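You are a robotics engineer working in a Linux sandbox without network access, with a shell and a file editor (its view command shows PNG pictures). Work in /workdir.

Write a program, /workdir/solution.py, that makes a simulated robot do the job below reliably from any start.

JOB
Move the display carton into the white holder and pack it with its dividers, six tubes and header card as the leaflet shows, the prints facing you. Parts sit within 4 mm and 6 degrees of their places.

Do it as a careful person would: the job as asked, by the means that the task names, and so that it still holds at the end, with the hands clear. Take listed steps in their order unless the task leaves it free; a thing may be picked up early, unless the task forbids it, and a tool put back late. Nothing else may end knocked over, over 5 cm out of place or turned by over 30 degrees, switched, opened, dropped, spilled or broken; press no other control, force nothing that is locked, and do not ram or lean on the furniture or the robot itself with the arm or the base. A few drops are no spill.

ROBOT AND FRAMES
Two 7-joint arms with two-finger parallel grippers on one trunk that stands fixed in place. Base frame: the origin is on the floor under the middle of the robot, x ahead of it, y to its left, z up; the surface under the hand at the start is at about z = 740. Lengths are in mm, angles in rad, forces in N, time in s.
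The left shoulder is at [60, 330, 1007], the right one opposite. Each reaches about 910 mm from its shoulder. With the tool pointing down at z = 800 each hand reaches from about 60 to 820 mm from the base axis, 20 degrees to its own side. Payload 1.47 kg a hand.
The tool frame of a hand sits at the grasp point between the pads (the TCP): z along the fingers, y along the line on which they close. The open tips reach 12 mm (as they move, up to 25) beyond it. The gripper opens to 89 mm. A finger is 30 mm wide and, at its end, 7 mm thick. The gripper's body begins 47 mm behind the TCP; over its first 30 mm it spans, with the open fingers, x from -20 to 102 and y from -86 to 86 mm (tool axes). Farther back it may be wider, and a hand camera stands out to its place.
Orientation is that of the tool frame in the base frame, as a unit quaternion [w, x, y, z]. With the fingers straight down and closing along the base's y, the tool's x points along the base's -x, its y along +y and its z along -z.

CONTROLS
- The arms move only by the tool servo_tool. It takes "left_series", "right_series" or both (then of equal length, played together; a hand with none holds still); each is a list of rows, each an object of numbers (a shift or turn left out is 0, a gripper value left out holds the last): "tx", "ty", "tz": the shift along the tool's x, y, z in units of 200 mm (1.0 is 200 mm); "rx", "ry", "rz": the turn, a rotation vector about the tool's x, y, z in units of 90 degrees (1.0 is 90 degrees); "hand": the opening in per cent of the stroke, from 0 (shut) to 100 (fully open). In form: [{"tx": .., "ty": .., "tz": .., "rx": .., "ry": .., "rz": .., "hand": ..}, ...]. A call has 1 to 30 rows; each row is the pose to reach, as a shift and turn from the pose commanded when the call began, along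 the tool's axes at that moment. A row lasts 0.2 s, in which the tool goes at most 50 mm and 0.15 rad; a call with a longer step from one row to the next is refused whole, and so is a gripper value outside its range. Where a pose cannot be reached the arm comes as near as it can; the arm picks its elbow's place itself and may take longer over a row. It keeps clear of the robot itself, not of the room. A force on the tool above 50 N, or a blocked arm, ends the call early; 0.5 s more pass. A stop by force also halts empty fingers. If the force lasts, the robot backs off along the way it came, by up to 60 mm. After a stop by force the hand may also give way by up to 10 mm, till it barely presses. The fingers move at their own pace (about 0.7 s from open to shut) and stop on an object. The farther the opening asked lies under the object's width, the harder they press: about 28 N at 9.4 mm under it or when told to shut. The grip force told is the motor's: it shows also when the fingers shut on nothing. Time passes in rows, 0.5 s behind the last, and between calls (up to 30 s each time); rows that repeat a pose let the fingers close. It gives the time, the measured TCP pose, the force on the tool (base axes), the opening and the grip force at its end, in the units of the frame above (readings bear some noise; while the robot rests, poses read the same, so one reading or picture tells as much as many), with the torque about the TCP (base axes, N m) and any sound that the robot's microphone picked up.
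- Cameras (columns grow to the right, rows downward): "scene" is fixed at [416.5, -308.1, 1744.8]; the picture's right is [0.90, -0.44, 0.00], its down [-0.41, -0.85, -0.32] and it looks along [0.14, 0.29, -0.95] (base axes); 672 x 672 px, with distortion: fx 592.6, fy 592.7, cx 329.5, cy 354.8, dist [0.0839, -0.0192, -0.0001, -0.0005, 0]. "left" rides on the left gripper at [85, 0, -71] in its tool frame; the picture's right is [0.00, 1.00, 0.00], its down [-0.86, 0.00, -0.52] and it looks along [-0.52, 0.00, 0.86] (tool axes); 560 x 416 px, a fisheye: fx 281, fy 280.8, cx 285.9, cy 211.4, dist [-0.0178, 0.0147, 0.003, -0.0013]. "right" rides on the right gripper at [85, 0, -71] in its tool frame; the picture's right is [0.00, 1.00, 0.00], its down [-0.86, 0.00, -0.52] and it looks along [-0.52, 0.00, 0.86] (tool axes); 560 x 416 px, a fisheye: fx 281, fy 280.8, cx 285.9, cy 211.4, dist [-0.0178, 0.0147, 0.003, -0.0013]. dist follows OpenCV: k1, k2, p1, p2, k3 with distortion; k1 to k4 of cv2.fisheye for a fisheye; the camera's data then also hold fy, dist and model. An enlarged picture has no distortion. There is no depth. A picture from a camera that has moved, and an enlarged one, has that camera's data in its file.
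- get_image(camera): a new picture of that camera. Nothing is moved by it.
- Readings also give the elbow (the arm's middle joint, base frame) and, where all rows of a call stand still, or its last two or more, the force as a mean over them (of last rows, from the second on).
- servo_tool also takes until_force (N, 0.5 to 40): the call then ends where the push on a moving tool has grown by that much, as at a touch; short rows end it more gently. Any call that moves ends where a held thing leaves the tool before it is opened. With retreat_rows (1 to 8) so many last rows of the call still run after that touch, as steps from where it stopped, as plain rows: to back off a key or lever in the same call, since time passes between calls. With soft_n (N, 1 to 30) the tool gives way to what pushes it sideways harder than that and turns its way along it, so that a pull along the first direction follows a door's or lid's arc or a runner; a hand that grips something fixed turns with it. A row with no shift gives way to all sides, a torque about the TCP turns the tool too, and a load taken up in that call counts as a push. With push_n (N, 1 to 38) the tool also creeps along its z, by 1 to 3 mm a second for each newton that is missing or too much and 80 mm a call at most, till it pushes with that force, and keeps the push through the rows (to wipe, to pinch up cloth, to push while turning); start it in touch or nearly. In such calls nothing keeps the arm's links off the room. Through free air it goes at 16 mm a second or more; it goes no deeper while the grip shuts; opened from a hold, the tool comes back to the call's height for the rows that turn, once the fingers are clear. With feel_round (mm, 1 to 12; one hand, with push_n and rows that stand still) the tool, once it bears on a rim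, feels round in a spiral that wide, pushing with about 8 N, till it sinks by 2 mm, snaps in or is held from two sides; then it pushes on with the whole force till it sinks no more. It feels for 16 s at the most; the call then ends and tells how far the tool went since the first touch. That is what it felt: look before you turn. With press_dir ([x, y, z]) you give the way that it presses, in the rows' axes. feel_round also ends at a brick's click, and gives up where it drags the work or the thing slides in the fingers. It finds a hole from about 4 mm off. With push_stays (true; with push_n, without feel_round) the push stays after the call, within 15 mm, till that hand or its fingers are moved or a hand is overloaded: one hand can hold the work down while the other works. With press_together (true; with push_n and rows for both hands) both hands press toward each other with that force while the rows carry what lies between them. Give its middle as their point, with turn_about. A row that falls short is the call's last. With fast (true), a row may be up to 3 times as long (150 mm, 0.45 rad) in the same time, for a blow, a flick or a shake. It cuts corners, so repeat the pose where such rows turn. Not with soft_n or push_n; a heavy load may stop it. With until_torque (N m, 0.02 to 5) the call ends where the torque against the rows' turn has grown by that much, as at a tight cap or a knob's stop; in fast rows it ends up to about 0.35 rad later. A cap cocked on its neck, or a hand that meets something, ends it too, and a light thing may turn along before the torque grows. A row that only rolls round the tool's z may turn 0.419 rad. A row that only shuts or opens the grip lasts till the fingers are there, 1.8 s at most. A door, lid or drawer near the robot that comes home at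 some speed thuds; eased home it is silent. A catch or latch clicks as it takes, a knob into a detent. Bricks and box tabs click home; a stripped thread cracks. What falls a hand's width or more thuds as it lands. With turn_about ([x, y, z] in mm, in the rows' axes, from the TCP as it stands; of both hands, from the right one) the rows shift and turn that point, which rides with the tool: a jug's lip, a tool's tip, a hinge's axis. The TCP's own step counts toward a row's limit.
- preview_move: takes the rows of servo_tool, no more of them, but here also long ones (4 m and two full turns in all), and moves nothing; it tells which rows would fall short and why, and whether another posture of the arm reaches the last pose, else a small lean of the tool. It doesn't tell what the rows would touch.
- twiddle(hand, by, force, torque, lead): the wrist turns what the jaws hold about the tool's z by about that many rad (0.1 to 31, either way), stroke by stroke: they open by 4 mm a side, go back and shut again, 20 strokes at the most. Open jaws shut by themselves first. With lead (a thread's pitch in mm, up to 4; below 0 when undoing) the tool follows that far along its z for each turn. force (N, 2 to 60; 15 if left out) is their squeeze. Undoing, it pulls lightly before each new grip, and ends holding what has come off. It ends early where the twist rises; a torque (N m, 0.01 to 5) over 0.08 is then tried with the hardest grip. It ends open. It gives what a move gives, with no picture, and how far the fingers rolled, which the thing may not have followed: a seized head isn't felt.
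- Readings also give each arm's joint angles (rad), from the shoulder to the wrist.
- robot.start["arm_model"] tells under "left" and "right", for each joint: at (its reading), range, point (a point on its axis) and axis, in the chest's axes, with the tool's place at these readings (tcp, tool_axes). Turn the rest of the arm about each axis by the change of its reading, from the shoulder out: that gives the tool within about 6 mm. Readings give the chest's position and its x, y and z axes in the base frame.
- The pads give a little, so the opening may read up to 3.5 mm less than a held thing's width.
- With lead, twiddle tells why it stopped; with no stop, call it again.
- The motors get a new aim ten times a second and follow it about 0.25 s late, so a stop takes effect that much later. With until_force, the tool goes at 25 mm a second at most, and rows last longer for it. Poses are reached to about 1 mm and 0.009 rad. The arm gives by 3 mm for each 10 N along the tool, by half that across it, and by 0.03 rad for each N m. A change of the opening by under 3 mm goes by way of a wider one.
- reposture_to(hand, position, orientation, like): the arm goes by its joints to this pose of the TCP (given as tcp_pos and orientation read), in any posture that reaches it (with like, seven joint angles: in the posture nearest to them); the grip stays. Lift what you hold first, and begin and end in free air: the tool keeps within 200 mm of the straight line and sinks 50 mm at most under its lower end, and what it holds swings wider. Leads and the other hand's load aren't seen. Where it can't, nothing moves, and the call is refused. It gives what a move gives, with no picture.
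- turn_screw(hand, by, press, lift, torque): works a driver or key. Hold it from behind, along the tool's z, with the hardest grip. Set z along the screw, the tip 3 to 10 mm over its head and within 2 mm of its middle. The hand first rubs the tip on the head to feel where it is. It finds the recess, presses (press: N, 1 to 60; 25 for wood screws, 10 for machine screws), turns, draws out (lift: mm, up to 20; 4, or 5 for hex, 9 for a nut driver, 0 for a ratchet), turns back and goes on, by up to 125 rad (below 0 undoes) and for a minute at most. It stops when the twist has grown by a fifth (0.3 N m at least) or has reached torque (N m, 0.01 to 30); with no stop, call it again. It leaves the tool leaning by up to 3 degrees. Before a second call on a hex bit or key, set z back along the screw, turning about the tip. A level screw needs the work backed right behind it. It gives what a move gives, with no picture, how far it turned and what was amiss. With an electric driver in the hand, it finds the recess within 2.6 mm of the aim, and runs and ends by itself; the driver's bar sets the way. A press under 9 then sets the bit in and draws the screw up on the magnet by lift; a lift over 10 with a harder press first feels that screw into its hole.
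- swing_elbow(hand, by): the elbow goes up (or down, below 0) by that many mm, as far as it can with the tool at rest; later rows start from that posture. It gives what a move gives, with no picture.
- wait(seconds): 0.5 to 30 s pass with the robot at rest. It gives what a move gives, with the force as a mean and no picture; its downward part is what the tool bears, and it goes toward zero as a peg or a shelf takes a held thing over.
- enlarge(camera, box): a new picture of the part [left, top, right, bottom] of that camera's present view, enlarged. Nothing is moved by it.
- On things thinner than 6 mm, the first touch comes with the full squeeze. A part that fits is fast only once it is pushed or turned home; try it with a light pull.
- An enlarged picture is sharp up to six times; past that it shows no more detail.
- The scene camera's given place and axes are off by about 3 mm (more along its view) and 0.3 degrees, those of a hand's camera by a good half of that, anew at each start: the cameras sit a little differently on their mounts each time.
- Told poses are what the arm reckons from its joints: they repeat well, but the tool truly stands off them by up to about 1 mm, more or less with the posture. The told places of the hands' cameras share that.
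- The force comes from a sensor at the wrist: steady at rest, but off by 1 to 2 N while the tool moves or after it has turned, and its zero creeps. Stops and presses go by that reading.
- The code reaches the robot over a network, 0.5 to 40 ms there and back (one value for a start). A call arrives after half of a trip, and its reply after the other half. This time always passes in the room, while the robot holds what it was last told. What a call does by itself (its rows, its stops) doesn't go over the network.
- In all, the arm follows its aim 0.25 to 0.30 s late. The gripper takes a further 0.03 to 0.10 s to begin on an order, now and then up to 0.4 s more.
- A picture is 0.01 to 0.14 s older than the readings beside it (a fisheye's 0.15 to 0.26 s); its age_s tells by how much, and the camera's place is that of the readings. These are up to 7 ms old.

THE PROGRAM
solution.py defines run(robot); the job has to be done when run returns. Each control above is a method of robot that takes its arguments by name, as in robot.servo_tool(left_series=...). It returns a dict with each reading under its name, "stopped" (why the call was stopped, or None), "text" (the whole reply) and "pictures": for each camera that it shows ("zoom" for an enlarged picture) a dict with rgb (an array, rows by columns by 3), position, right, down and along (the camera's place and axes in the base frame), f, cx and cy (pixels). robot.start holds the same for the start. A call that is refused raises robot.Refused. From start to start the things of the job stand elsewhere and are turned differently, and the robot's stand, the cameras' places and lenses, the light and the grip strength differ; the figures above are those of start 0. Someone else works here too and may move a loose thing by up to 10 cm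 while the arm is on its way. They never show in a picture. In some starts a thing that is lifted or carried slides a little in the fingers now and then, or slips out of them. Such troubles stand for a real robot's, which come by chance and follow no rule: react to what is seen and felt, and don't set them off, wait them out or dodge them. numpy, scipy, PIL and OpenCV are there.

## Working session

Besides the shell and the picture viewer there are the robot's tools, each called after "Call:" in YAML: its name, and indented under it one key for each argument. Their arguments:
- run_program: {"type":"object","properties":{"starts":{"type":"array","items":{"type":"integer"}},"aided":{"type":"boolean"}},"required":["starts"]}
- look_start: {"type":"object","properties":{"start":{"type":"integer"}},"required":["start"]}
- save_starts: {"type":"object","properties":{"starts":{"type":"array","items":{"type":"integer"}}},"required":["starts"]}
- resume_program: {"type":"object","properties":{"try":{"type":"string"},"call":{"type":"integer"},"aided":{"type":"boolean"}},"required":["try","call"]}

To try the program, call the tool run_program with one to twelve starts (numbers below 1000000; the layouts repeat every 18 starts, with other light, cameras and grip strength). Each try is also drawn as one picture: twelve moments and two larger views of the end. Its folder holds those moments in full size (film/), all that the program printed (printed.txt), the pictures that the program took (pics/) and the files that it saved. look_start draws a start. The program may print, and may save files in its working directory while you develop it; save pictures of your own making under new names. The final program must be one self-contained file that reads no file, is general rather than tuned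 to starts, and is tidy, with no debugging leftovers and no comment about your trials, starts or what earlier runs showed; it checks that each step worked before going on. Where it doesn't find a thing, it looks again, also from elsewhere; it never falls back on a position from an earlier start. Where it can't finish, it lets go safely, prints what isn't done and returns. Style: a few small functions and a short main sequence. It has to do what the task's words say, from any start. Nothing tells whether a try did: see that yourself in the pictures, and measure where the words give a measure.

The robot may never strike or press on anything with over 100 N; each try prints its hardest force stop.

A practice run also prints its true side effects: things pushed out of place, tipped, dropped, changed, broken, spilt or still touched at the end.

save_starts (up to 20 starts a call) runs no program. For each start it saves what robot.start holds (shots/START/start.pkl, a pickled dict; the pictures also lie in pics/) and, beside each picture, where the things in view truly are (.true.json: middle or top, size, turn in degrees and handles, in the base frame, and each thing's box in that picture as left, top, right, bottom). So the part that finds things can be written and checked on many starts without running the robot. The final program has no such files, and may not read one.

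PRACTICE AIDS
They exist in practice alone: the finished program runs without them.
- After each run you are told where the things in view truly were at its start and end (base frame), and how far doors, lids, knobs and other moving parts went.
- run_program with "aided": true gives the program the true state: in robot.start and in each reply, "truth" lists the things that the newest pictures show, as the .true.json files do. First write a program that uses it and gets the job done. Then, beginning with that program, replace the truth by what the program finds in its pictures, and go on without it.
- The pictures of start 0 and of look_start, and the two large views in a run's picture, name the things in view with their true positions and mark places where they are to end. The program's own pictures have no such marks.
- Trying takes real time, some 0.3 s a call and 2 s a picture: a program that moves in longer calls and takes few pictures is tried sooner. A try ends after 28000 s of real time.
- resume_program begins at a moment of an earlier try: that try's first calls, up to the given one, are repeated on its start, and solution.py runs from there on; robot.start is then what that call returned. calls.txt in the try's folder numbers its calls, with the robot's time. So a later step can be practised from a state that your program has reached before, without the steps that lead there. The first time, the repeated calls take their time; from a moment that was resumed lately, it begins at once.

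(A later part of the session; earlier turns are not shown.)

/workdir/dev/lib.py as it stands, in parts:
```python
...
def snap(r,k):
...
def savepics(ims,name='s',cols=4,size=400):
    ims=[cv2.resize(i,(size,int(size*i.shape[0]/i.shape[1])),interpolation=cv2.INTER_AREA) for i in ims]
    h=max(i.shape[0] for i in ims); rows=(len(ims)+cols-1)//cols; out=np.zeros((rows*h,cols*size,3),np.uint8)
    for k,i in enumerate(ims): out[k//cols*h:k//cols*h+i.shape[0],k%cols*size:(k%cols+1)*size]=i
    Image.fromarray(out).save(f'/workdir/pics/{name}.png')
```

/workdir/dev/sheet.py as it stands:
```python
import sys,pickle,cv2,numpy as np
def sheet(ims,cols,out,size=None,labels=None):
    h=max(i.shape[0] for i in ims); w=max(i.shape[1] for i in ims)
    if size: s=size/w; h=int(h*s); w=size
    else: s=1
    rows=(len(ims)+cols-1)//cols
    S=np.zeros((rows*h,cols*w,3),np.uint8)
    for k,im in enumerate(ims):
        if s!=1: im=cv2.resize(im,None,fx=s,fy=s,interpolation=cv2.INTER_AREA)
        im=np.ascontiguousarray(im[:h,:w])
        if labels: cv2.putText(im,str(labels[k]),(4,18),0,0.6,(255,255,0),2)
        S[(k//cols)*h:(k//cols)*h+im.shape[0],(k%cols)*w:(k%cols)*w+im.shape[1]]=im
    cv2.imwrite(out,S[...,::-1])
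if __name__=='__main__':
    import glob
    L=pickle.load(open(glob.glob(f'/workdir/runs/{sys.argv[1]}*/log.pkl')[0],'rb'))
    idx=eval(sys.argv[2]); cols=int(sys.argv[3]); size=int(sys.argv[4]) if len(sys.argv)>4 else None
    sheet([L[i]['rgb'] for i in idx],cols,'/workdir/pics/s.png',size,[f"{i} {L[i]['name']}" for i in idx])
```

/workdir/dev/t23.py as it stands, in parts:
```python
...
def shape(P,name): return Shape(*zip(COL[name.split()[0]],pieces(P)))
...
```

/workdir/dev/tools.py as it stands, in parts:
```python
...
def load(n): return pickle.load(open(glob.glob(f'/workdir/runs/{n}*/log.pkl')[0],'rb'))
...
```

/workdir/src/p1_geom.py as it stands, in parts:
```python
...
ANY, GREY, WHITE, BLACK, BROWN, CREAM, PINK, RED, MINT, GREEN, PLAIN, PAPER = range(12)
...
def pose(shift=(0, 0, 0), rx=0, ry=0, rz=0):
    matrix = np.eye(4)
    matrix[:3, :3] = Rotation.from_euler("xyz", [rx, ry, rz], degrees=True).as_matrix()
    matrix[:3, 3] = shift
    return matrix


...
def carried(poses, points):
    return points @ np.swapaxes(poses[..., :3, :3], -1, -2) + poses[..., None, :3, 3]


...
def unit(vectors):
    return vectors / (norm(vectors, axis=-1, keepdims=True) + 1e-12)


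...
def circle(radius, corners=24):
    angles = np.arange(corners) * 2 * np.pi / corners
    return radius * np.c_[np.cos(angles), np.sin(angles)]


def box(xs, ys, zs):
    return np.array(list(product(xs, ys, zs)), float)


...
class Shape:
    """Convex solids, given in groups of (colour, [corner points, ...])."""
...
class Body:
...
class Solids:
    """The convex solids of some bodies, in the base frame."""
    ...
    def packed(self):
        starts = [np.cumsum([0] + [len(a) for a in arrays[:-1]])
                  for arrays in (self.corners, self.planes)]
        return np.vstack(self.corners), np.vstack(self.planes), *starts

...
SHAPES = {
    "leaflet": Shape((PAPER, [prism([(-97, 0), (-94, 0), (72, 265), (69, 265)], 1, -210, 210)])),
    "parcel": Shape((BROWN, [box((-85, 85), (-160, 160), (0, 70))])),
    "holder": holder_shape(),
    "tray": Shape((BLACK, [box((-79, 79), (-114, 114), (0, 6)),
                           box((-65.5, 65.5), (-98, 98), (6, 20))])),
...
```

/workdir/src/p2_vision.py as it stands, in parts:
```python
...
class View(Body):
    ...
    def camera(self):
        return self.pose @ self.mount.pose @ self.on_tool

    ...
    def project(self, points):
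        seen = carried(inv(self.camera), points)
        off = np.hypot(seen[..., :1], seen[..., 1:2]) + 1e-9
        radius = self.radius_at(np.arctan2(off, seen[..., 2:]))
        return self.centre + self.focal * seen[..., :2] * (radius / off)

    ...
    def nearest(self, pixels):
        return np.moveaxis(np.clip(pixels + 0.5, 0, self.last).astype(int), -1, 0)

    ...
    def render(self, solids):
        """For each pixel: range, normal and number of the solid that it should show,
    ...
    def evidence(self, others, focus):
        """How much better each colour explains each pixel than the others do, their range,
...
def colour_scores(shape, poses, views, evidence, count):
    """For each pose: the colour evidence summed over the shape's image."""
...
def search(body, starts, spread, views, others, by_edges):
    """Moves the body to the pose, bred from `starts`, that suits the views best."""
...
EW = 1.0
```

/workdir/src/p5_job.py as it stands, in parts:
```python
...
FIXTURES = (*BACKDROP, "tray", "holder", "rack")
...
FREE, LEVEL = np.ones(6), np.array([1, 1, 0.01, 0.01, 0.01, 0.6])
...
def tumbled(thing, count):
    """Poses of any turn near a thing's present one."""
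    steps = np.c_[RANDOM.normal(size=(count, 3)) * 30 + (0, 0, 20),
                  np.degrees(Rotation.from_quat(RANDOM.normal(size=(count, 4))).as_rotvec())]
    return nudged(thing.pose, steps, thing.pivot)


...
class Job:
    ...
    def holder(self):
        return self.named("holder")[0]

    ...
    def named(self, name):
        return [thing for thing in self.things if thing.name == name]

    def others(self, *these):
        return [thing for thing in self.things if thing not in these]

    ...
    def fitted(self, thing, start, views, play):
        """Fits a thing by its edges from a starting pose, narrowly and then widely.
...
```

```bash
cd /workdir/dev; cat lib.py; cat t51.py; cat t48.py; cat ed.py
```

```text
import glob,json,pickle,time,sys
for f in sorted(glob.glob('/workdir/src/p*.py')): exec(compile(open(f).read(),f,'exec'))
from sheet import sheet
np.set_printoptions(precision=2,suppress=True,linewidth=170)
def L_(s): return pickle.load(open(sorted(glob.glob(f'/workdir/runs/00[789]_start{s}/log.pkl'))[-1],'rb'))
def mkviews(L,mounts=None):
    mounts=mounts or {h:Body(None,np.eye(4)) for h in ('left','right')}
    V=[];grey={}
    for p in L:
        if p['cam']=='scene': continue
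        rb=[Body(gripper_shape(round(g)),T) for g,T in zip(p['gap'],(p['TL'],p['TR']))]
        v=View(p,p['TL'] if p['cam']=='left' else p['TR'],mounts[p['cam']],grey.get(p['cam']),rb); grey[p['cam']]=v.grey; v.tag=p['name']; v.cam=p['cam']; V.append(v)
    return V,mounts
def truths(L):
    out=[]
    for p in L:
        for t in p['truth'] or []:
            if not any(o['name']==t['name'] and norm(np.array(o['centre'])-t['centre'])<10 for o in out): out.append(t)
    return out
def overlay(v,bodies,others=(),scale=1,col=(0,255,0)):
    im=cv2.resize(v.rgb,None,fx=scale,fy=scale,interpolation=cv2.INTER_CUBIC)
    for b in bodies:
        m=v.match_edges(b,[o for o in list(bodies)+list(others) if o is not b],2)
        for u in v.project(carried(b.pose,m.points)): cv2.circle(im,tuple(np.round(((u+.5)*scale-.5)*4).astype(int)),2,col,-1,cv2.LINE_AA,2)
    return im
PAL=np.array([(255,0,255),(128,128,128),(255,255,255),(0,0,0),(160,90,20),(240,220,150),(255,150,170),(200,0,40),(150,240,170),(0,110,40)],float)
def classim(v):
    m=v.membership[:10].copy(); m[0]=1-m.sum(0); return np.einsum('chw,ck->hwk',m,PAL).clip(0,255).astype(np.uint8)
def yaw_of(T): return np.degrees(np.arctan2(-T[0,1],T[1,1]))
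def tilt_of(T): return np.degrees(np.arccos(T[2,2].clip(-1,1)))
def calib(L,V):
    for v,k in ((V[1],0),(V[3],1)):
        g=v.robot_bodies[k]; g.shape=gripper_shape(L[1]['gap'][k])
        fit_edges([g],[v],[],{v.mount:np.array([2,2,2,.01,.01,.01])},4)
def err(b,T):
    c=[t for t in T if b.name.split()[-1] in t['name'].split() and (b.name.split()[0] in t['name'] or 'tube' in b.name)]
    if not c: return f"({b.pose[0,3]:.0f},{b.pose[1,3]:.0f},{yaw_of(b.pose):.0f})"
    t=min(c,key=lambda t:norm(t['centre']-b.middle)); m=360 if b.name=='carton' else 180
    return f"[{norm(t['centre']-b.middle):.0f},{(yaw_of(b.pose)-90-t['yaw']+m/2)%m-m/2:.0f},{tilt_of(b.pose)-t['tilt']:.0f}]"
class Still:
    class Refused(Exception): pass
    def __init__(s,k): s.start=pickle.load(open(f'/workdir/shots/{k%18}/start.pkl','rb'))
def loadW(s): return [Body(SHAPES[n],p,n) for n,p in pickle.load(open(f'/workdir/dev/W{s}.pkl','rb'))]
from PIL import Image
def rundir(r): return sorted(glob.glob(f'/workdir/runs/{r}*'))[-1]
_S={}
_P={}
def picfile(d,n):
    if d not in _P:
        ns=[int(l.split()[0]) for l in open(d+'/calls.txt') if l.split()[3] in ('get_image','enlarge')]
        fs=sorted(glob.glob(d+'/pics/*.png'),key=lambda f:int(f.split('/')[-1].split('_')[0])); fs=[f for f in fs if '/000_' not in f]
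        _P[d]=dict(zip(ns,fs)); _P[d]['ref']=[int(l[1:].split()[0]) for l in open(d+'/dbg.txt') if 'REFUSED' in l]
    return _P[d][n-sum(r<n for r in _P[d]['ref'])]
_G={}
def regrey(d,v):
    if int(d.split('/')[-1][:3])>14: return v['grey']
    if d not in _G:
        _G[d]={}
        for u in _S[d][0]['views'][:2]:
            pic=dict(u['meta'],rgb=np.array(Image.open(picfile(d,u['meta']['n'])).convert('RGB')))
            _G[d][tuple(u['grey'])]=View(pic,u['tool0'],Body(None,u['mount']),None,[]).grey
    return _G[d][tuple(v['grey'])]
def snap(r,k):
    d=rundir(r)
    if d not in _S: _S[d]=pickle.load(open(d+'/snaps.pkl','rb'))
    s=_S[d][k]; V=[]
    for v in s['views']:
        f=picfile(d,v['meta']['n'])
        pic=dict(v['meta'],rgb=np.array(Image.open(f).convert('RGB')))
        rb=[Body(Shape(*[(c,[p]) for c,p in zip(cs,ps)]),T) for cs,ps,T in v['rb']]
        w=View(pic,v['tool0'],Body(None,v['mount']),regrey(d,v),rb); w.pose=v['pose']; w.tool0=v['tool0']; V.append(w)
    job=Job.__new__(Job); job.things=[Body(SHAPES[n],p,n) for n,p in s['others']]; job.packed={}
    b=Body(SHAPES[s['name']],s['before'],s['name']); job.things.append(b)
    return job,b,V,s
def savepics(ims,name='s',cols=4,size=400):
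    ims=[cv2.resize(i,(size,int(size*i.shape[0]/i.shape[1])),interpolation=cv2.INTER_AREA) for i in ims]
    h=max(i.shape[0] for i in ims); rows=(len(ims)+cols-1)//cols; out=np.zeros((rows*h,cols*size,3),np.uint8)
    for k,i in enumerate(ims): out[k//cols*h:k//cols*h+i.shape[0],k%cols*size:(k%cols+1)*size]=i
    Image.fromarray(out).save(f'/workdir/pics/{name}.png')
exec(open('lib.py').read())
job,b,V,s=snap('014_start99',48); job.packed={0:job.named('carton')[0]}
Z=[v for v in V if v.bend is None]; O=job.others(b); c=job.named('carton')[0]; ims=[]
ev=[v.evidence(O,c.middle) for v in Z]
def draw(v,e):
    m=e[2].max(0); im=np.dstack([(m*400).clip(0,255),m*0,(m==0)*90]).astype(np.uint8).copy()
    for u in v.project(carried(b.pose,b.shape.edges[0]))[::2]: cv2.circle(im,tuple(np.round(u).astype(int)),0,(0,255,0),-1)
    return im[90:470,90:470]
b.pose=pose(c.middle-b.pivot); search(b,tumbled(b,30000),12*FREE,Z,O,True); print(b.middle,edge_scores(b.shape,b.pose[None],Z,ev,600)/4)
ims+=[draw(v,e) for v,e in zip(Z,ev)]
b.pose=pose(np.array([604,26,799])-b.pivot,rz=90); search(b,nudged(b.pose,RANDOM.normal(size=(5000,6))*(1,1,1,12,12,5),b.pivot),2*FREE,Z,O,True); print(b.middle,tilt_of(b.pose),edge_scores(b.shape,b.pose[None],Z,ev,600)/4,job.fitted(b,b.pose,Z,FREE)[0],job.fitted(b,b.pose,V,FREE)[0])
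ims+=[draw(v,e) for v,e in zip(Z,ev)]
savepics(ims,cols=4,size=380)
exec(open('lib.py').read())
for r,k,how in eval(sys.argv[1]):
  for rep in range(int(sys.argv[2]) if len(sys.argv)>2 else 1):
    job,b,V,s=snap(r,k); Q=[]; t0=time.time()
    def q(th,*a):
        x=Job.fitted(job,th,*a); Q.append(round(float(x[0]),2)); return x
    job.fitted=q
    ok=job.confirm(b,V) if how=='c' else job.locate(b,V,job.guesses(b),enough=1.45); print(r,k,b.name,len(V),ok,Q,err(b,s['truth']),round(time.time()-t0),flush=True)
def sub(p,pairs):
    p='/workdir/'+p; s=open(p).read()
    for a,b in pairs:
        if isinstance(a,tuple):
            assert s.count(a[0])==1,(p,a[0],s.count(a[0])); i=s.index(a[0]); j=s.index(a[1],i) if a[1] else len(s); s=s[:i]+b+s[j:]
        else:
            assert s.count(a)==1,(p,a,s.count(a)); s=s.replace(a,b)
    open(p,'w').write(s)
```

```bash
cd /workdir/dev; export OMP_NUM_THREADS=1 OPENBLAS_NUM_THREADS=1; cat > t52.py <<'E'
exec(open('lib.py').read())
ims=[]
for r,k in eval(sys.argv[1]):
    job,b,V,s=snap(r,k); Z=[v for v in V if v.bend is None]
    print(r,k,len(V),len(Z),[ (t['name'],np.round(t['centre']),round(t['yaw']),round(t['tilt'])) for t in s['truth'] if 'divider' in t['name']][:4], Z[0].rgb.shape)
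    ims+=[v.rgb[60:-60,60:-60] for v in Z[:4]]
savepics(ims,cols=4,size=400)
E
python t52.py "[('020_start202',38),('020_start204',43),('020_start205',43),('020_start207',41)]"
```

```text
020_start202 38 8 4 [('long divider', array([593., -37., 780.]), 97, 90), ('short divider', array([648., 266., 770.]), -90, 0), ('short divider', array([648., 174., 770.]), -90, 0)] (560, 560, 3)
020_start204 43 8 4 [('long divider', array([606.,   1., 773.]), -90, 0), ('short divider', array([648., 316., 770.]), -90, 0), ('short divider', array([606.,  41., 802.]), -17, 98)] (560, 560, 3)
020_start205 43 8 4 [('long divider', array([606., -50., 773.]), -90, 0), ('short divider', array([648., 266., 770.]), -90, 0), ('short divider', array([605., -18., 796.]), -1, 0)] (560, 560, 3)
020_start207 41 8 4 [('long divider', array([605.,   0., 773.]), -90, 1), ('short divider', array([648., 316., 770.]), -90, 0), ('short divider', array([596.,  33., 811.]), 1, 28)] (560, 560, 3)
```

View /workdir/pics/s.png

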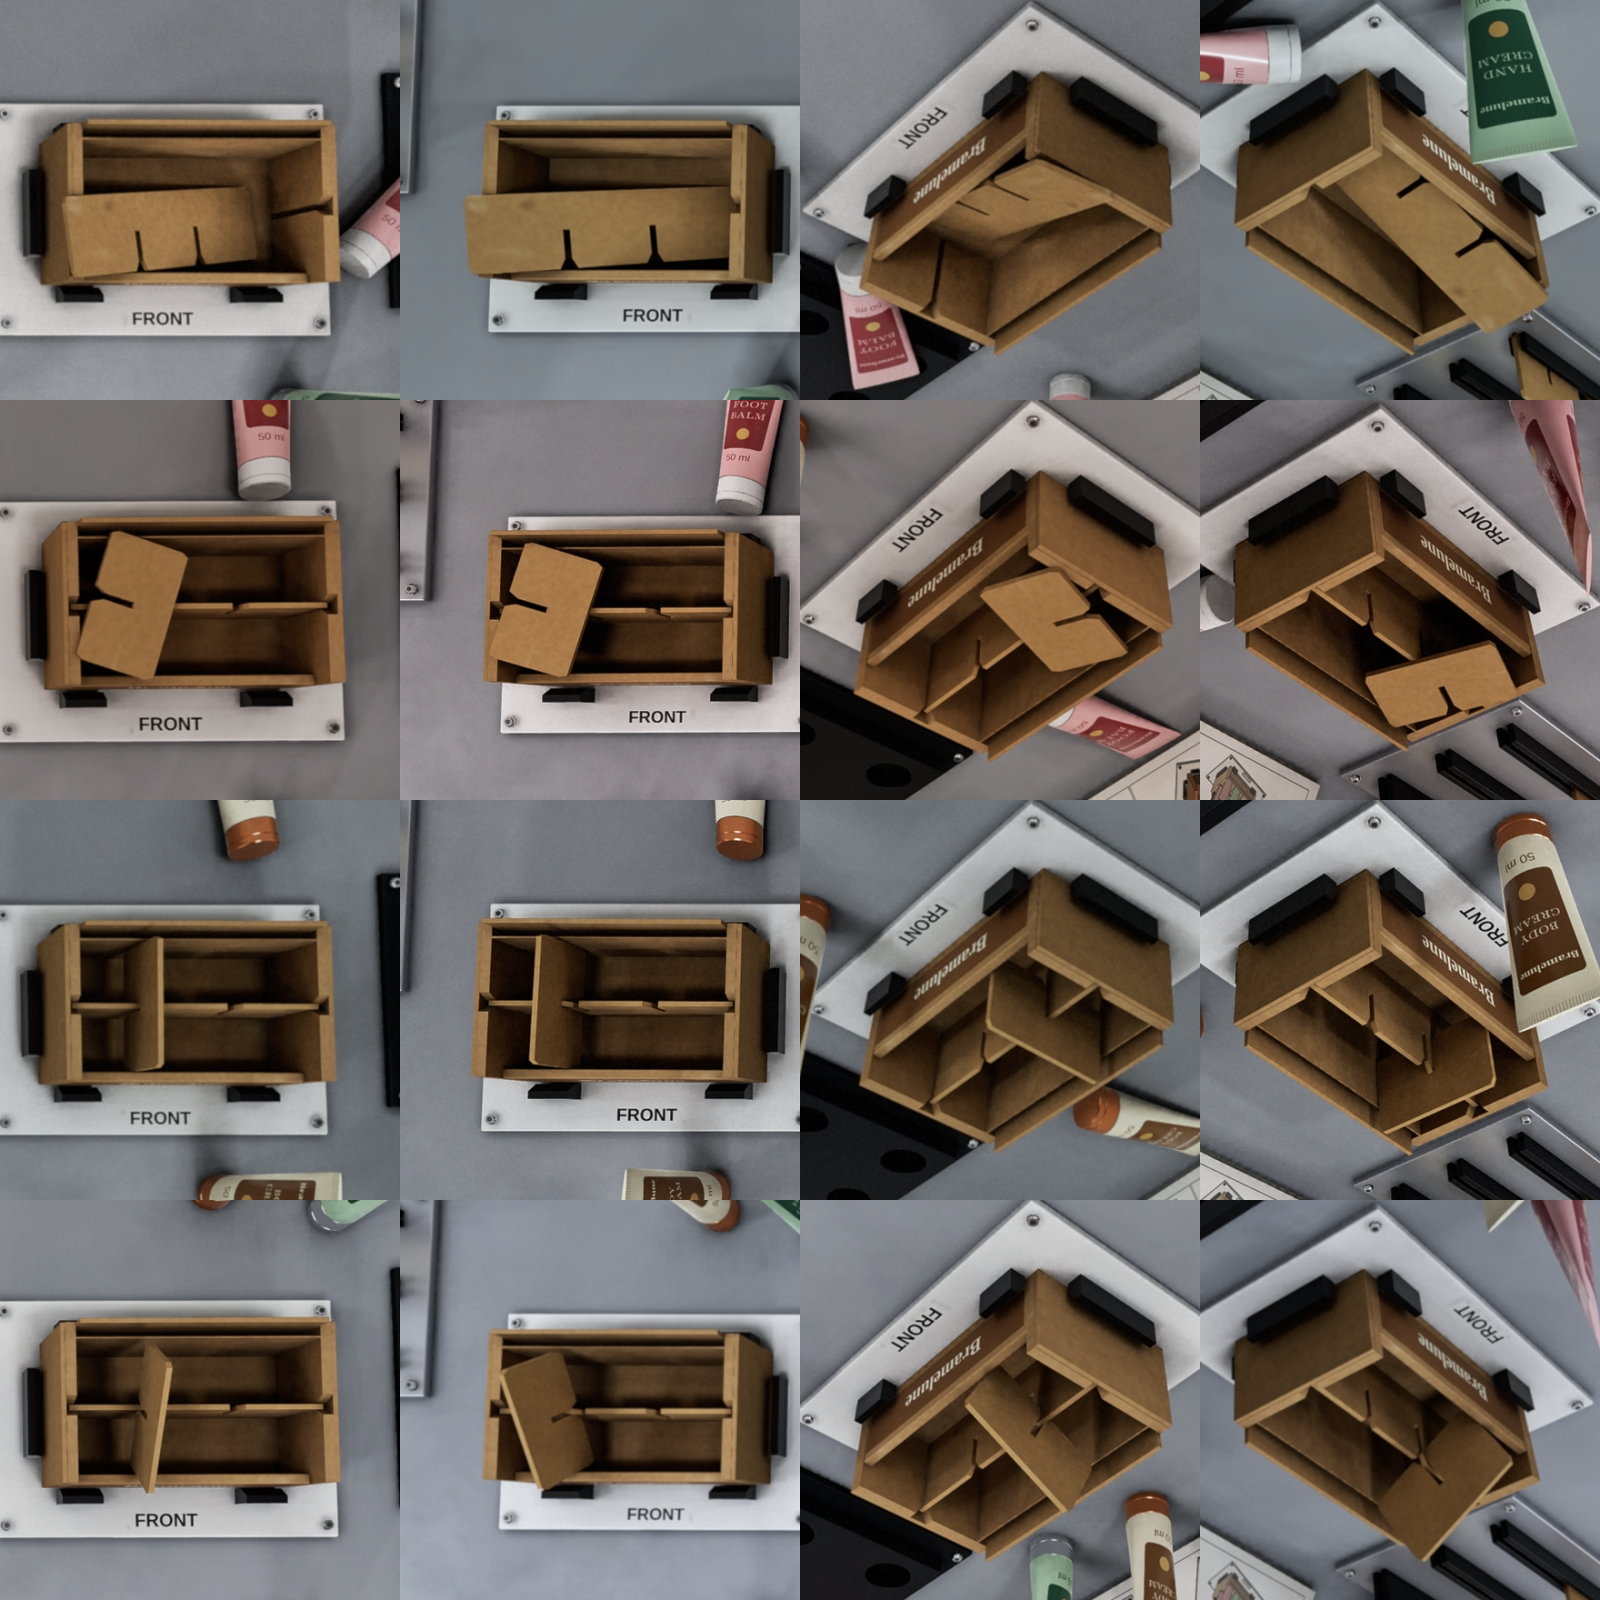

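```bash
cd /workdir/dev; export OMP_NUM_THREADS=1 OPENBLAS_NUM_THREADS=1; cat > t53.py <<'E'
exec(open('lib.py').read())
import os
out=[]
for d in sorted(glob.glob('/workdir/runs/01[3-9]*')+glob.glob('/workdir/runs/02*')):
    if not os.path.exists(d+'/snaps.pkl'): continue
    S=pickle.load(open(d+'/snaps.pkl','rb')); seen=set()
    for k,s in enumerate(S):
        if len(s['views'])<8 or s['n']<30 or norm(s['before'][:3,3])>1 or s['name'] in FIXTURES: continue
        w=s['name'].split()
        T=[t for t in s['truth'] if w[-1] in t['name'].split() and (w[0] in t['name'] or 'tube' in s['name'])]
        O=[Body(SHAPES[n],p,n) for n,p in s['others']]
        T=[t for t in T if all(norm(o.middle-t['centre'])>8 for o in O if o.name.split()[-1]==w[-1])]
        b=Body(SHAPES[s['name']],s['after']); h=[o for o in O if o.name=='holder'][0]
        nz=sum('dist' not in v['meta'] or v['meta'].get('model')!='fisheye' for v in s['views'])
        for t in T:
            key=tuple(np.round(np.array(t['centre'])/3))
            if (s['n'],key) in seen: continue
            seen.add((s['n'],key))
            at=norm((t['centre']-h.middle)[:2])
            print(d.split('/')[-1],k,s['name'],len(s['views']),nz,np.round(t['centre']),round(t['yaw']),round(t['tilt']),'at',round(at),'err',round(norm(b.middle-t['centre'])))
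E
python t53.py
```

```text
014_start80 40 carton 8 4 [466.  63. 773.] 28 0 at 255 err 0
014_start80 49 short divider 8 4 [586.  -1. 745.] 94 90 at 151 err 1
014_start80 56 short divider 8 4 [498. -30. 745.] 179 90 at 161 err 1
014_start80 62 header card 8 4 [636. -14. 787.] -100 97 at 140 err 2
014_start80 65 green tube 8 4 [ 396. -510.  799.] 135 0 at 416 err 1
014_start80 67 green tube 8 4 [ 396. -510.  799.] 135 0 at 416 err 1
014_start84 49 short divider 8 4 [587. -81. 802.] -126 76 at 71 err 1
014_start85 46 short divider 8 4 [732. -15. 745.] 29 86 at 184 err 2
014_start85 59 header card 8 4 [ 674. -182.  792.] 0 90 at 76 err 2
014_start92 38 carton 8 0 [455. 196. 773.] -163 0 at 594 err 427
014_start92 41 green tube 8 0 [ 480. -121.  799.] 68 0 at 521 err 393
014_start92 41 green tube 8 0 [ 529. -450.  799.] -151 0 at 615 err 640
014_start92 41 green tube 8 0 [ 477. -238.  799.] -146 0 at 552 err 481
014_start92 41 green tube 8 0 [ 580. -259.  805.] 3 0 at 465 err 447
014_start92 60 carton 8 4 [455. 196. 773.] -163 0 at 592 err 630
014_start92 63 header card 8 4 [753. 120. 831.] -90 1 at 294 err 238
014_start92 66 green tube 8 4 [ 480. -121.  799.] 68 0 at 521 err 394
014_start92 66 green tube 8 4 [ 529. -450.  799.] -151 0 at 616 err 573
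014_start92 66 green tube 8 4 [ 477. -238.  799.] -146 0 at 552 err 454
014_start92 66 green tube 8 4 [ 580. -259.  805.] 3 0 at 466 err 393
014_start92 72 carton 10 4 [455. 196. 773.] -163 0 at 592 err 842
014_start92 75 green tube 10 4 [ 480. -121.  799.] 68 0 at 521 err 406
014_start92 75 green tube 10 4 [ 529. -450.  799.] -151 0 at 616 err 581
014_start92 75 green tube 10 4 [ 477. -238.  799.] -146 0 at 552 err 464
014_start92 75 green tube 10 4 [ 580. -259.  805.] 3 0 at 466 err 402
014_start92 81 carton 12 4 [455. 196. 773.] -163 0 at 592 err 422
014_start92 84 green tube 12 4 [ 480. -121.  799.] 68 0 at 521 err 400
014_start92 84 green tube 12 4 [ 529. -450.  799.] -151 0 at 616 err 579
014_start92 84 green tube 12 4 [ 477. -238.  799.] -146 0 at 552 err 460
014_start92 84 green tube 12 4 [ 580. -259.  805.] 3 0 at 466 err 399
014_start92 90 carton 8 4 [455. 196. 773.] -163 0 at 592 err 277
014_start92 93 green tube 8 4 [ 480. -121.  799.] 68 0 at 521 err 395
014_start92 93 green tube 8 4 [ 529. -450.  799.] -151 0 at 616 err 576
014_start92 93 green tube 8 4 [ 477. -238.  799.] -146 0 at 552 err 456
014_start92 93 green tube 8 4 [ 580. -259.  805.] 3 0 at 466 err 395
014_start92 99 carton 10 4 [455. 196. 773.] -163 0 at 592 err 573
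014_start92 102 green tube 10 4 [ 480. -121.  799.] 68 0 at 521 err 399
014_start92 102 green tube 10 4 [ 529. -450.  799.] -151 0 at 616 err 566
014_start92 102 green tube 10 4 [ 477. -238.  799.] -146 0 at 552 err 454
014_start92 102 green tube 10 4 [ 580. -259.  805.] 3 0 at 466 err 388
014_start92 108 carton 12 4 [455. 196. 773.] -163 0 at 592 err 604
014_start92 111 green tube 12 4 [ 480. -121.  799.] 68 0 at 521 err 389
014_start92 111 green tube 12 4 [ 529. -450.  799.] -151 0 at 616 err 556
014_start92 111 green tube 12 4 [ 477. -238.  799.] -146 0 at 552 err 443
014_start92 111 green tube 12 4 [ 580. -259.  805.] 3 0 at 466 err 378
014_start92 115 carton 8 4 [455. 196. 773.] -163 0 at 592 err 244
014_start92 118 green tube 8 4 [ 480. -121.  799.] 68 0 at 521 err 399
014_start92 118 green tube 8 4 [ 529. -450.  799.] -151 0 at 616 err 566
014_start92 118 green tube 8 4 [ 477. -238.  799.] -146 0 at 552 err 454
014_start92 118 green tube 8 4 [ 580. -259.  805.] 3 0 at 466 err 389
014_start92 119 carton 10 4 [455. 196. 773.] -163 0 at 592 err 547
014_start92 122 carton 12 4 [455. 196. 773.] -163 0 at 592 err 577
014_start92 125 carton 8 4 [455. 196. 773.] -163 0 at 592 err 640
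014_start92 128 carton 10 4 [455. 196. 773.] -163 0 at 592 err 602
014_start92 131 carton 12 4 [455. 196. 773.] -163 0 at 592 err 559
014_start93 40 short divider 8 4 [601.  47. 764.] -44 0 at 148 err 916
014_start93 60 short divider 8 4 [648. 123. 770.] -90 0 at 227 err 3
014_start93 60 short divider 8 4 [618. -76. 781.] 0 11 at 27 err 202
014_start93 76 short divider 8 4 [651. 130. 784.] 90 0 at 235 err 3
014_start93 76 short divider 8 4 [617. -74. 783.] 2 12 at 28 err 206
014_start93 94 short divider 8 4 [620. 130. 752.] 90 115 at 231 err 3
014_start93 94 short divider 8 4 [619. -74. 781.] 1 11 at 29 err 205
014_start93 105 header card 8 4 [743. -62. 752.] -92 82 at 141 err 3
014_start95 36 carton 8 4 [477. 115. 800.] -35 66 at 143 err 12
014_start95 38 carton 8 4 [477. 115. 800.] -35 66 at 143 err 1
014_start99 38 long divider 8 4 [704. 269. 761.] -91 90 at 286 err 1
014_start99 41 long divider 8 4 [489.  43. 745.] -45 92 at 123 err 1
014_start99 48 short divider 8 4 [604.  26. 799.] 0 18 at 25 err 94
014_start99 57 short divider 8 4 [604.  25. 799.] 1 18 at 24 err 55
014_start99 60 short divider 8 4 [604.  25. 799.] 1 18 at 24 err 61
014_start99 66 header card 8 4 [750. 274. 831.] -90 1 at 310 err 0
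019_start164 37 carton 8 4 [414. 233. 773.] -164 0 at 428 err 0
019_start166 70 header card 8 4 [754. 228. 831.] -90 1 at 315 err 1
019_start173 50 green tube 8 4 [ 444. -147.  749.] 89 98 at 168 err 2
019_start173 59 cream tube 8 4 [ 755. -208.  799.] 22 0 at 183 err 2
019_start176 34 pink tube 8 4 [ 456. -257.  749.] 141 98 at 325 err 2
019_start176 64 pink tube 8 4 [ 464. -276.  749.] -74 98 at 336 err 1
019_start176 67 pink tube 8 4 [399.  13. 749.] 170 98 at 255 err 1
019_start178 45 carton 8 4 [ 608. -100.  779.] -90 0 at 3 err 1
020_start200 39 long divider 8 4 [ 616. -139.  801.] -89 24 at 15 err 1
020_start200 45 short divider 8 4 [588. -87. 801.] -125 80 at 65 err 1
020_start200 49 short divider 8 4 [468.  74. 741.] 174 90 at 262 err 2
020_start201 40 short divider 8 4 [569.  -6. 768.] 4 154 at 99 err 1
020_start201 43 short divider 8 4 [606. -74. 773.] -180 0 at 25 err 57
020_start202 36 long divider 8 4 [616. -33. 803.] -87 25 at 19 err 1
020_start202 38 long divider 8 4 [593. -37. 780.] 97 90 at 16 err 31
020_start203 39 long divider 8 4 [602.  83. 784.] -88 91 at 33 err 18
020_start204 43 short divider 8 4 [606.  41. 802.] -17 98 at 39 err 104
020_start204 46 short divider 8 4 [578.  -7. 792.] 167 93 at 29 err 2
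020_start204 46 short divider 8 4 [605.  41. 801.] -17 97 at 39 err 54
020_start205 43 short divider 8 4 [605. -18. 796.] -1 0 at 32 err 51
020_start205 46 short divider 8 4 [605. -18. 796.] -1 0 at 32 err 51
020_start206 48 short divider 8 4 [ 615. -104.  806.] -16 75 at 45 err 63
020_start207 40 short divider 8 4 [648. 316. 770.] -90 0 at 317 err 1
020_start207 40 short divider 8 4 [596.  33. 811.] 1 28 at 33 err 291
020_start207 44 short divider 8 4 [596.  33. 811.] 1 28 at 33 err 80
```

```bash
cd /workdir/dev; export OMP_NUM_THREADS=1 OPENBLAS_NUM_THREADS=1; cat > bench.py <<'E'
exec(open('lib.py').read())
CASES=[('014_start84',49),('014_start99',48),('020_start200',39),('020_start200',45),('020_start201',43),('020_start202',36),('020_start202',38),('020_start203',39),('020_start204',43),('020_start204',47),('020_start205',43),('020_start206',48),('020_start207',41),('014_start85',59)]
def case(r,k):
    job,b,V,s=snap(r,k); job.packed={0:job.named('carton')[0]}
    w=b.name.split(); T=[t for t in s['truth'] if w[0] in t['name'].split()]
    T=[t for t in T if all(norm(o.middle-t['centre'])>8 for o in job.others(b) if o.name==b.name)]
    t=min(T,key=lambda t:norm(t['centre']-job.holder.middle))
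    return job,b,V,t
E
cat > t54.py <<'E'
exec(open('bench.py').read())
import functools
@functools.lru_cache(None)
def rim(shape):
    return Shape((BROWN,[np.vstack(shape.corners)])).edges
MODE=sys.argv[1]; EW=float(sys.argv[2])
def edge_scores(shape, poses, views, evidence, count):
    E=rim(shape); pick = np.linspace(0, len(E[0]) - 1, count).astype(int)
    points, directions = (array[pick] for array in E)
    placed, ahead, S,W = carried(poses, points), carried(poses, points + directions), [],[]
    for view, (_, depth, stray) in zip(views, evidence):
        if view.bend is not None: continue
        pixels = view.project(placed)
        along, (column, row) = view.project(ahead) - pixels, view.nearest(pixels)
        heading = np.rint(np.arctan2(along[..., 1], along[..., 0]) * 8 / np.pi).astype(int) % 8
        visible = norm(placed - view.eye, axis=2) < depth[row, column] + 2
        S.append(stray[heading, row, column]*visible)
    S=np.sort(S,0)
    if MODE=='sum': return S.sum(0).mean(1)
    if MODE=='min': return 4*S[0].mean(1)
    if MODE=='low2': return 2*(S[0]+S[1]).mean(1)
    if MODE=='2nd': return 4*S[1].mean(1)
    if MODE=='w': return (1.2*S[0]+1.8*S[1]+S[2]).mean(1)
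for r,k in CASES:
    job,b,V,t=case(r,k); Z=[v for v in V if v.bend is None]; O=job.others(b); out=[]; t0=time.time()
    for rep in range(2):
        b.pose=pose(job.packed[0].middle-b.pivot); search(b,tumbled(b,30000),12*FREE,Z,O,True); e=norm(b.middle-t['centre'])
        q=job.fitted(b,b.pose,Z,FREE)[0]; out.append(f"{e:.0f}>{norm(b.middle-t['centre']):.0f} q{q:.2f}")
    print(MODE,r,k,b.name,out,round(time.time()-t0),flush=True)
E
(python t54.py w 1 > o1.txt &  python t54.py 2nd 1 > o2.txt; wait); cat o1.txt o2.txt
```

```text
w 014_start84 49 short divider ['87>88 q1.38', '2>1 q1.82'] 12
w 014_start99 48 short divider ['52>53 q1.32', '68>69 q1.47'] 11
w 020_start200 39 long divider ['2>1 q1.85', '13>1 q1.66'] 11
w 020_start200 45 short divider ['75>76 q1.46', '76>76 q1.35'] 11
w 020_start201 43 short divider ['59>57 q1.15', '59>59 q1.32'] 12
w 020_start202 36 long divider ['2>1 q1.68', '2>1 q1.68'] 12
w 020_start202 38 long divider ['1>2 q1.67', '45>45 q1.34'] 12
w 020_start203 39 long divider ['2>1 q1.86', '2>1 q1.67'] 11
w 020_start204 43 short divider ['60>63 q1.41', '72>74 q1.28'] 11
w 020_start204 47 short divider ['1>2 q1.64', '67>70 q1.50'] 11
w 020_start205 43 short divider ['68>69 q1.41', '76>73 q1.22'] 12
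w 020_start206 48 short divider ['90>91 q0.78', '74>75 q1.26'] 12
w 020_start207 41 short divider ['91>91 q0.85', '2>1 q1.68'] 11
w 014_start85 59 header card ['16>2 q1.65', '14>2 q1.65'] 12
2nd 014_start84 49 short divider ['1>1 q1.82', '1>1 q1.70'] 11
2nd 014_start99 48 short divider ['50>51 q1.32', '66>69 q1.55'] 11
2nd 020_start200 39 long divider ['9>1 q1.79', '6>1 q1.79'] 11
2nd 020_start200 45 short divider ['1>1 q1.71', '75>75 q1.36'] 11
2nd 020_start201 43 short divider ['14>15 q1.49', '11>11 q1.38'] 12
2nd 020_start202 36 long divider ['2>1 q1.81', '1>1 q1.67'] 11
2nd 020_start202 38 long divider ['46>46 q1.35', '4>2 q1.66'] 12
2nd 020_start203 39 long divider ['3>1 q1.86', '2>1 q1.86'] 10
2nd 020_start204 43 short divider ['68>69 q1.50', '69>71 q1.44'] 11
2nd 020_start204 47 short divider ['2>2 q1.75', '69>71 q1.53'] 12
2nd 020_start205 43 short divider ['78>80 q1.33', '2>1 q1.70'] 12
2nd 020_start206 48 short divider ['76>78 q1.30', '75>78 q1.31'] 12
2nd 020_start207 41 short divider ['69>70 q1.32', '1>1 q1.68'] 11
2nd 014_start85 59 header card ['10>2 q1.66', '3>2 q1.72'] 12
```

```bash
cd /workdir/dev; export OMP_NUM_THREADS=1 OPENBLAS_NUM_THREADS=1; cat > cloud.py <<'E'
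def edge_map(view):
    light = np.log(view.rgb.max(2).astype(np.float32) + 30) * 1000
    slopes = np.array([cv2.Sobel(cv2.GaussianBlur(light, (0, 0), 1.1), -1, *order) for order in ((1, 0), (0, 1))])
    edges = cv2.Canny(*np.int16(slopes), LO, HI, None, True)
    return cv2.distanceTransform(np.uint8(edges == 0), cv2.DIST_L2, 3), slopes
LO,HI=60,140
def stray_points(views, others, middle):
    points = middle + box(*[np.arange(-r, r, 1.5) for r in (90, 120, 60)])
    maps=[(view, view.render(Solids(others + view.robot_bodies))[0], *edge_map(view)) for view in views]
    votes=np.zeros(len(points)); moments=np.zeros((len(points),3,3),np.float32)
    for view, depth, gaps, slopes in maps:
        column, row = view.nearest(view.project(points))
        sight = points - view.eye; distance=norm(sight,axis=1)
        clear = depth[row, column] - distance
        on = gaps[row, column] * distance / view.focal[0] < TOL
        keep = (on & (clear > 3)) | (clear < -2) | (abs(clear)<3)&on
        points, votes, moments = points[keep], votes[keep], moments[keep]
        seen = (clear>3)[keep]
        g = slopes[:, row[keep], column[keep]].T
        n = unit(np.cross(sight[keep], np.c_[-g[:,1], g[:,0]] @ view.camera[:3,:2].T)) * seen[:,None]
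        votes += seen; moments += n[:,:,None]*n[:,None,:]
    keep = votes>=3
    values, vectors = np.linalg.eigh(moments[keep])
    ok = (values[:,0] < 0.01) & (values[:,1]>0.03)
    return points[keep][ok], vectors[ok,:,0]
TOL=0.9
E
cat > t55.py <<'E'
exec(open('bench.py').read()); exec(open('cloud.py').read())
ims=[]
for r,k in [CASES[i] for i in eval(sys.argv[1])]:
    job,b,V,t=case(r,k); Z=[v for v in V if v.bend is None]; O=job.others(b); t0=time.time()
    P,D=stray_points(Z,O,job.packed[0].middle+(0,0,25)); print(r,k,len(P),round(time.time()-t0,1))
    for v in (Z[0],Z[2]):
        im=(v.rgb*0.6).astype(np.uint8); im[edge_map(v)[0]==0]=(130,130,130)
        for u,d in zip(v.project(P),D): cv2.circle(im,tuple(np.round(u).astype(int)),1,tuple((abs(d)*255).tolist()),-1)
        ims.append(im[90:-90,90:-90])
savepics(ims,cols=4,size=380)
E
python t55.py "[1,3,4,6,8,10,11,12]"
```

```text
014_start99 48 5398 1.9
020_start200 45 4919 1.7
020_start201 43 6215 1.6
020_start202 38 5215 1.6
020_start204 43 5026 1.6
020_start205 43 7034 1.7
020_start206 48 4377 1.7
020_start207 41 4240 1.7
```

View /workdir/pics/s.png

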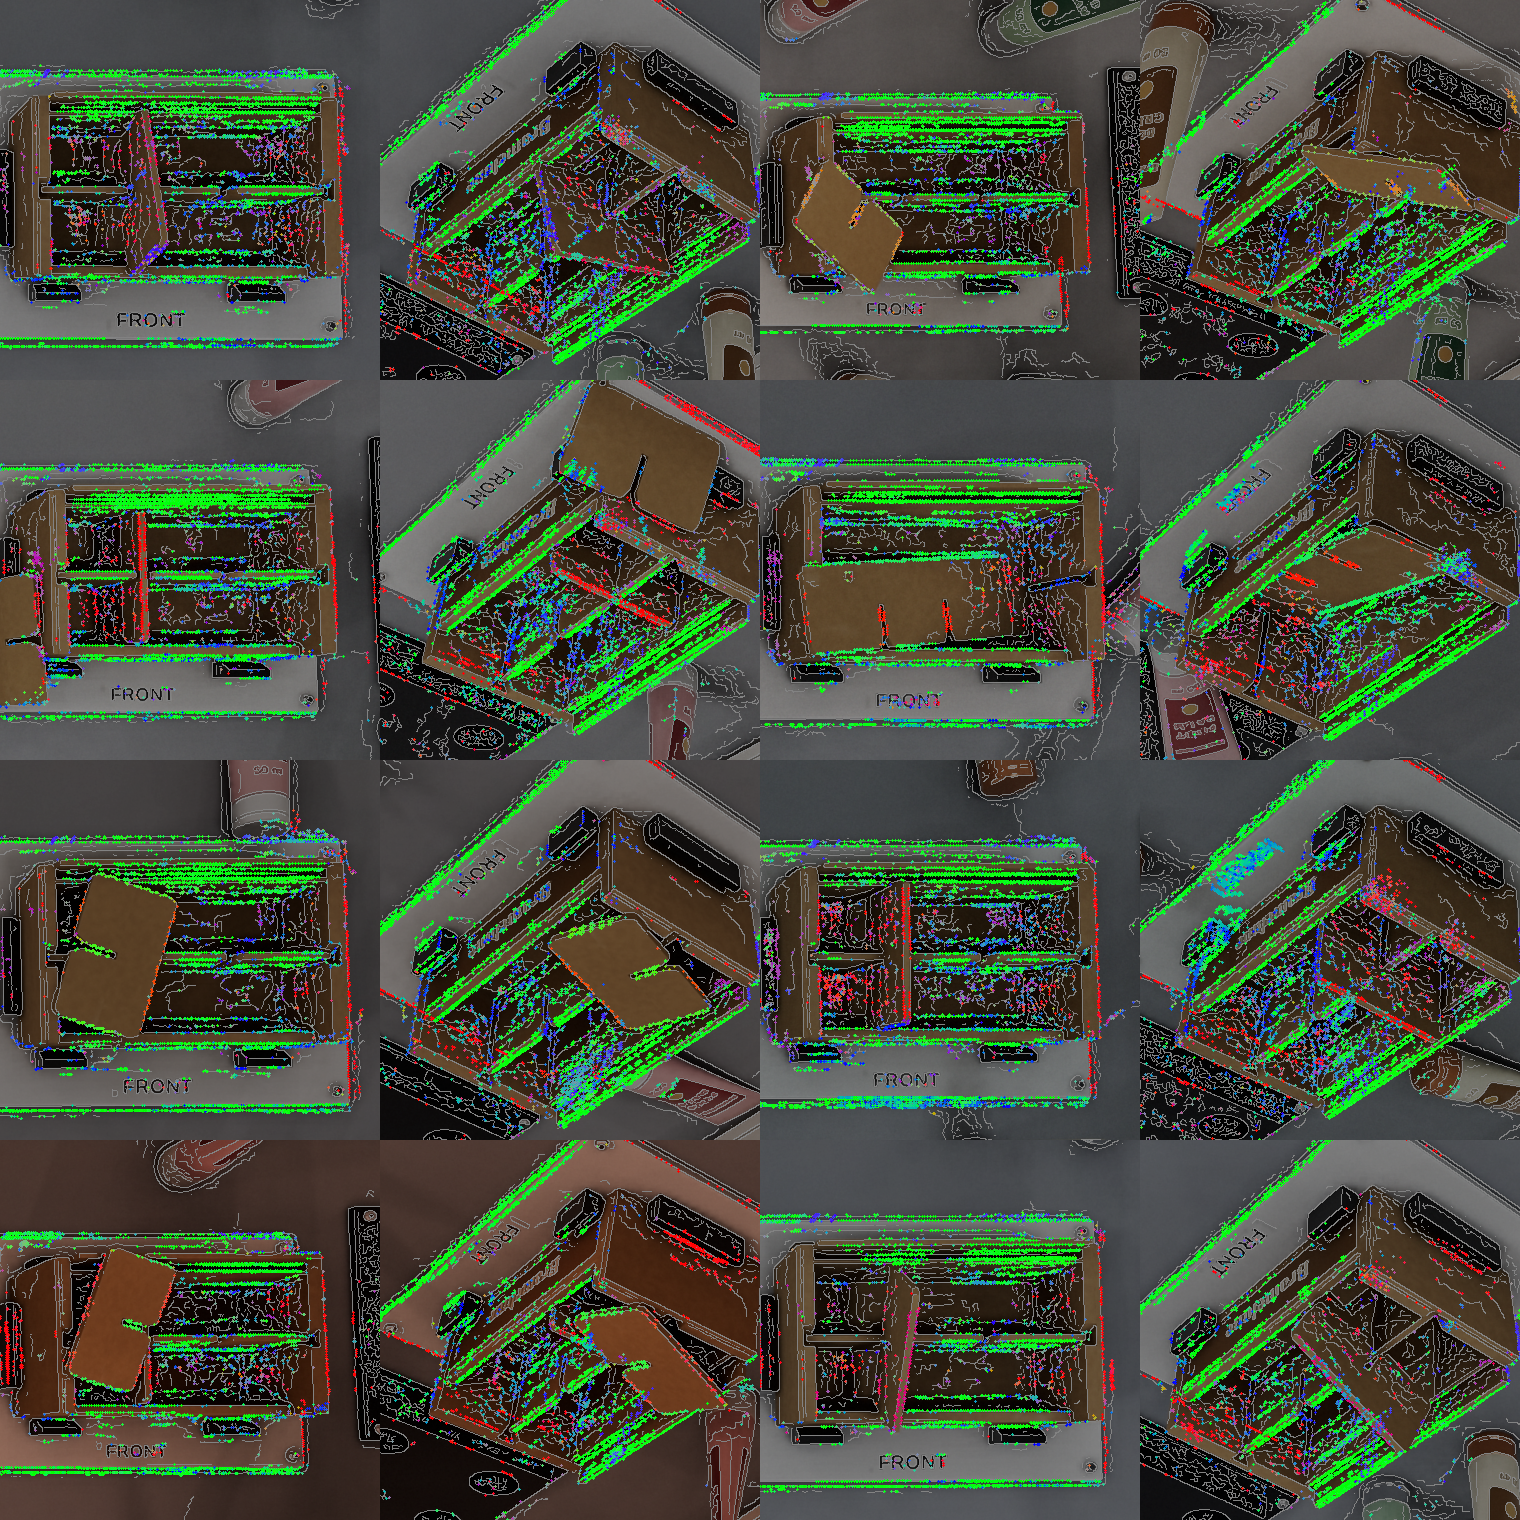

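```bash
cd /workdir/dev; export OMP_NUM_THREADS=1 OPENBLAS_NUM_THREADS=1; cat > t56.py <<'E'
exec(open('bench.py').read())
exec(open('t54.py').read().split("for r,k in CASES")[0].split("\n",1)[1].replace("MODE=sys.argv[1]; EW=float(sys.argv[2])","MODE='2nd'"))
TRUE={}
for r,k in CASES[int(sys.argv[1])::2]:
    job,b,V,t=case(r,k); Z=[v for v in V if v.bend is None]; O=job.others(b); res=[]
    R=tumbled(b,400000); R[:,:3,3]+=t['centre']-carried(R,b.pivot[None])[:,0]
    ya=np.degrees(np.arctan2(-R[:,0,1],R[:,1,1])); ti=np.degrees(np.arccos(R[:,2,2].clip(-1,1)))
    R=R[(abs((ya-90-t['yaw']+90)%180-90)<5)&(abs(ti-t['tilt'])<5)] if t['tilt']>5 else R[(abs((ya-90-t['yaw']+90)%180-90)<5)&(ti<10)]
    for rep in range(3):
        search(b,R,2*FREE,Z,O,True); q=job.fitted(b,b.pose,Z,FREE)[0]
        if norm(b.middle-t['centre'])<3: res.append((q,b.pose))
    if not res: print(r,k,'none'); continue
    q,T=max(res,key=by_cost); TRUE[r,k]=T
    ev=[v.evidence(O,b.middle) for v in Z]
    def sc(T): return f"c{colour_scores(b.shape,T[None],Z,ev,2500)[0]:.2f} e{edge_scores(b.shape,T[None],Z,ev,600)[0]:.2f}"
    out=[]
    for rep in range(2):
        b.pose=pose(job.packed[0].middle-b.pivot); search(b,tumbled(b,30000),12*FREE,Z,O,True); out.append(f"{norm(b.middle-t['centre']):.0f} {sc(b.pose)} {np.round(b.middle-job.packed[0].middle)}")
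    print(r,k,f"q{q:.2f}",sc(T),out,flush=True)
pickle.dump(TRUE,open(f'true{sys.argv[1]}.pkl','wb'))
E
(python t56.py 0 > o1.txt &  python t56.py 1 > o2.txt; wait); cat o1.txt o2.txt
```

```text
014_start84 49 q1.82 c0.32 e0.36 ['73 c0.00 e0.49 [32. 19. 18.]', '91 c0.00 e0.47 [32. -5. 17.]']
020_start200 39 q1.85 c0.05 e0.84 ['1 c0.04 e0.80 [ 8. 11. 22.]', '13 c0.02 e0.64 [ 9. -1. 16.]']
020_start201 43 q1.69 c0.00 e0.40 ['22 c0.00 e0.35 [-5. 44.  5.]', '34 c0.00 e0.32 [-6. 50. 15.]']
020_start202 38 q1.66 c0.04 e0.41 ['15 c0.02 e0.40 [-10.  20. -10.]', '45 c-0.00 e0.55 [30. 11.  5.]']
020_start204 43 q1.76 c0.00 e0.68 ['2 c0.00 e0.68 [-3. 41. 23.]', '61 c0.00 e0.29 [39. -5. 22.]']
020_start205 43 q1.81 c0.00 e0.52 ['62 c0.00 e0.34 [ 27. -21.   5.]', '59 c0.00 e0.43 [ 25. -19.   7.]']
020_start207 41 q1.77 c0.04 e0.47 ['62 c0.00 e0.30 [33. -9. 17.]', '61 c0.00 e0.32 [33. -9. 17.]']
014_start99 48 q1.81 c0.00 e0.51 ['1 c0.00 e0.45 [-4. 24. 21.]', '66 c0.00 e0.20 [ 49. -10.   1.]']
020_start200 45 q1.82 c0.23 e0.53 ['56 c0.00 e0.35 [15. 19. 18.]', '87 c0.00 e0.49 [31. -8. 19.]']
020_start202 36 q1.81 c0.07 e0.64 ['1 c0.07 e0.59 [ 8. 16. 24.]', '1 c0.07 e0.63 [ 8. 16. 24.]']
020_start203 39 q1.68 c0.17 e0.63 ['3 c0.17 e0.64 [-5. 32.  7.]', '2 c0.17 e0.66 [-5. 33.  7.]']
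020_start204 47 q1.75 c0.00 e0.63 ['3 c0.00 e0.48 [-3. 42. 22.]', '68 c0.00 e0.33 [ 34. -17.  18.]']
020_start206 48 q1.81 c0.02 e0.43 ['72 c0.00 e0.46 [ 22. -26.  13.]', '75 c0.00 e0.46 [ 24. -27.   9.]']
014_start85 59 q1.74 c0.31 e0.36 ['3 c0.28 e0.40 [ 67. -36.  14.]', '13 c0.24 e0.46 [ 63. -26.  24.]']
```

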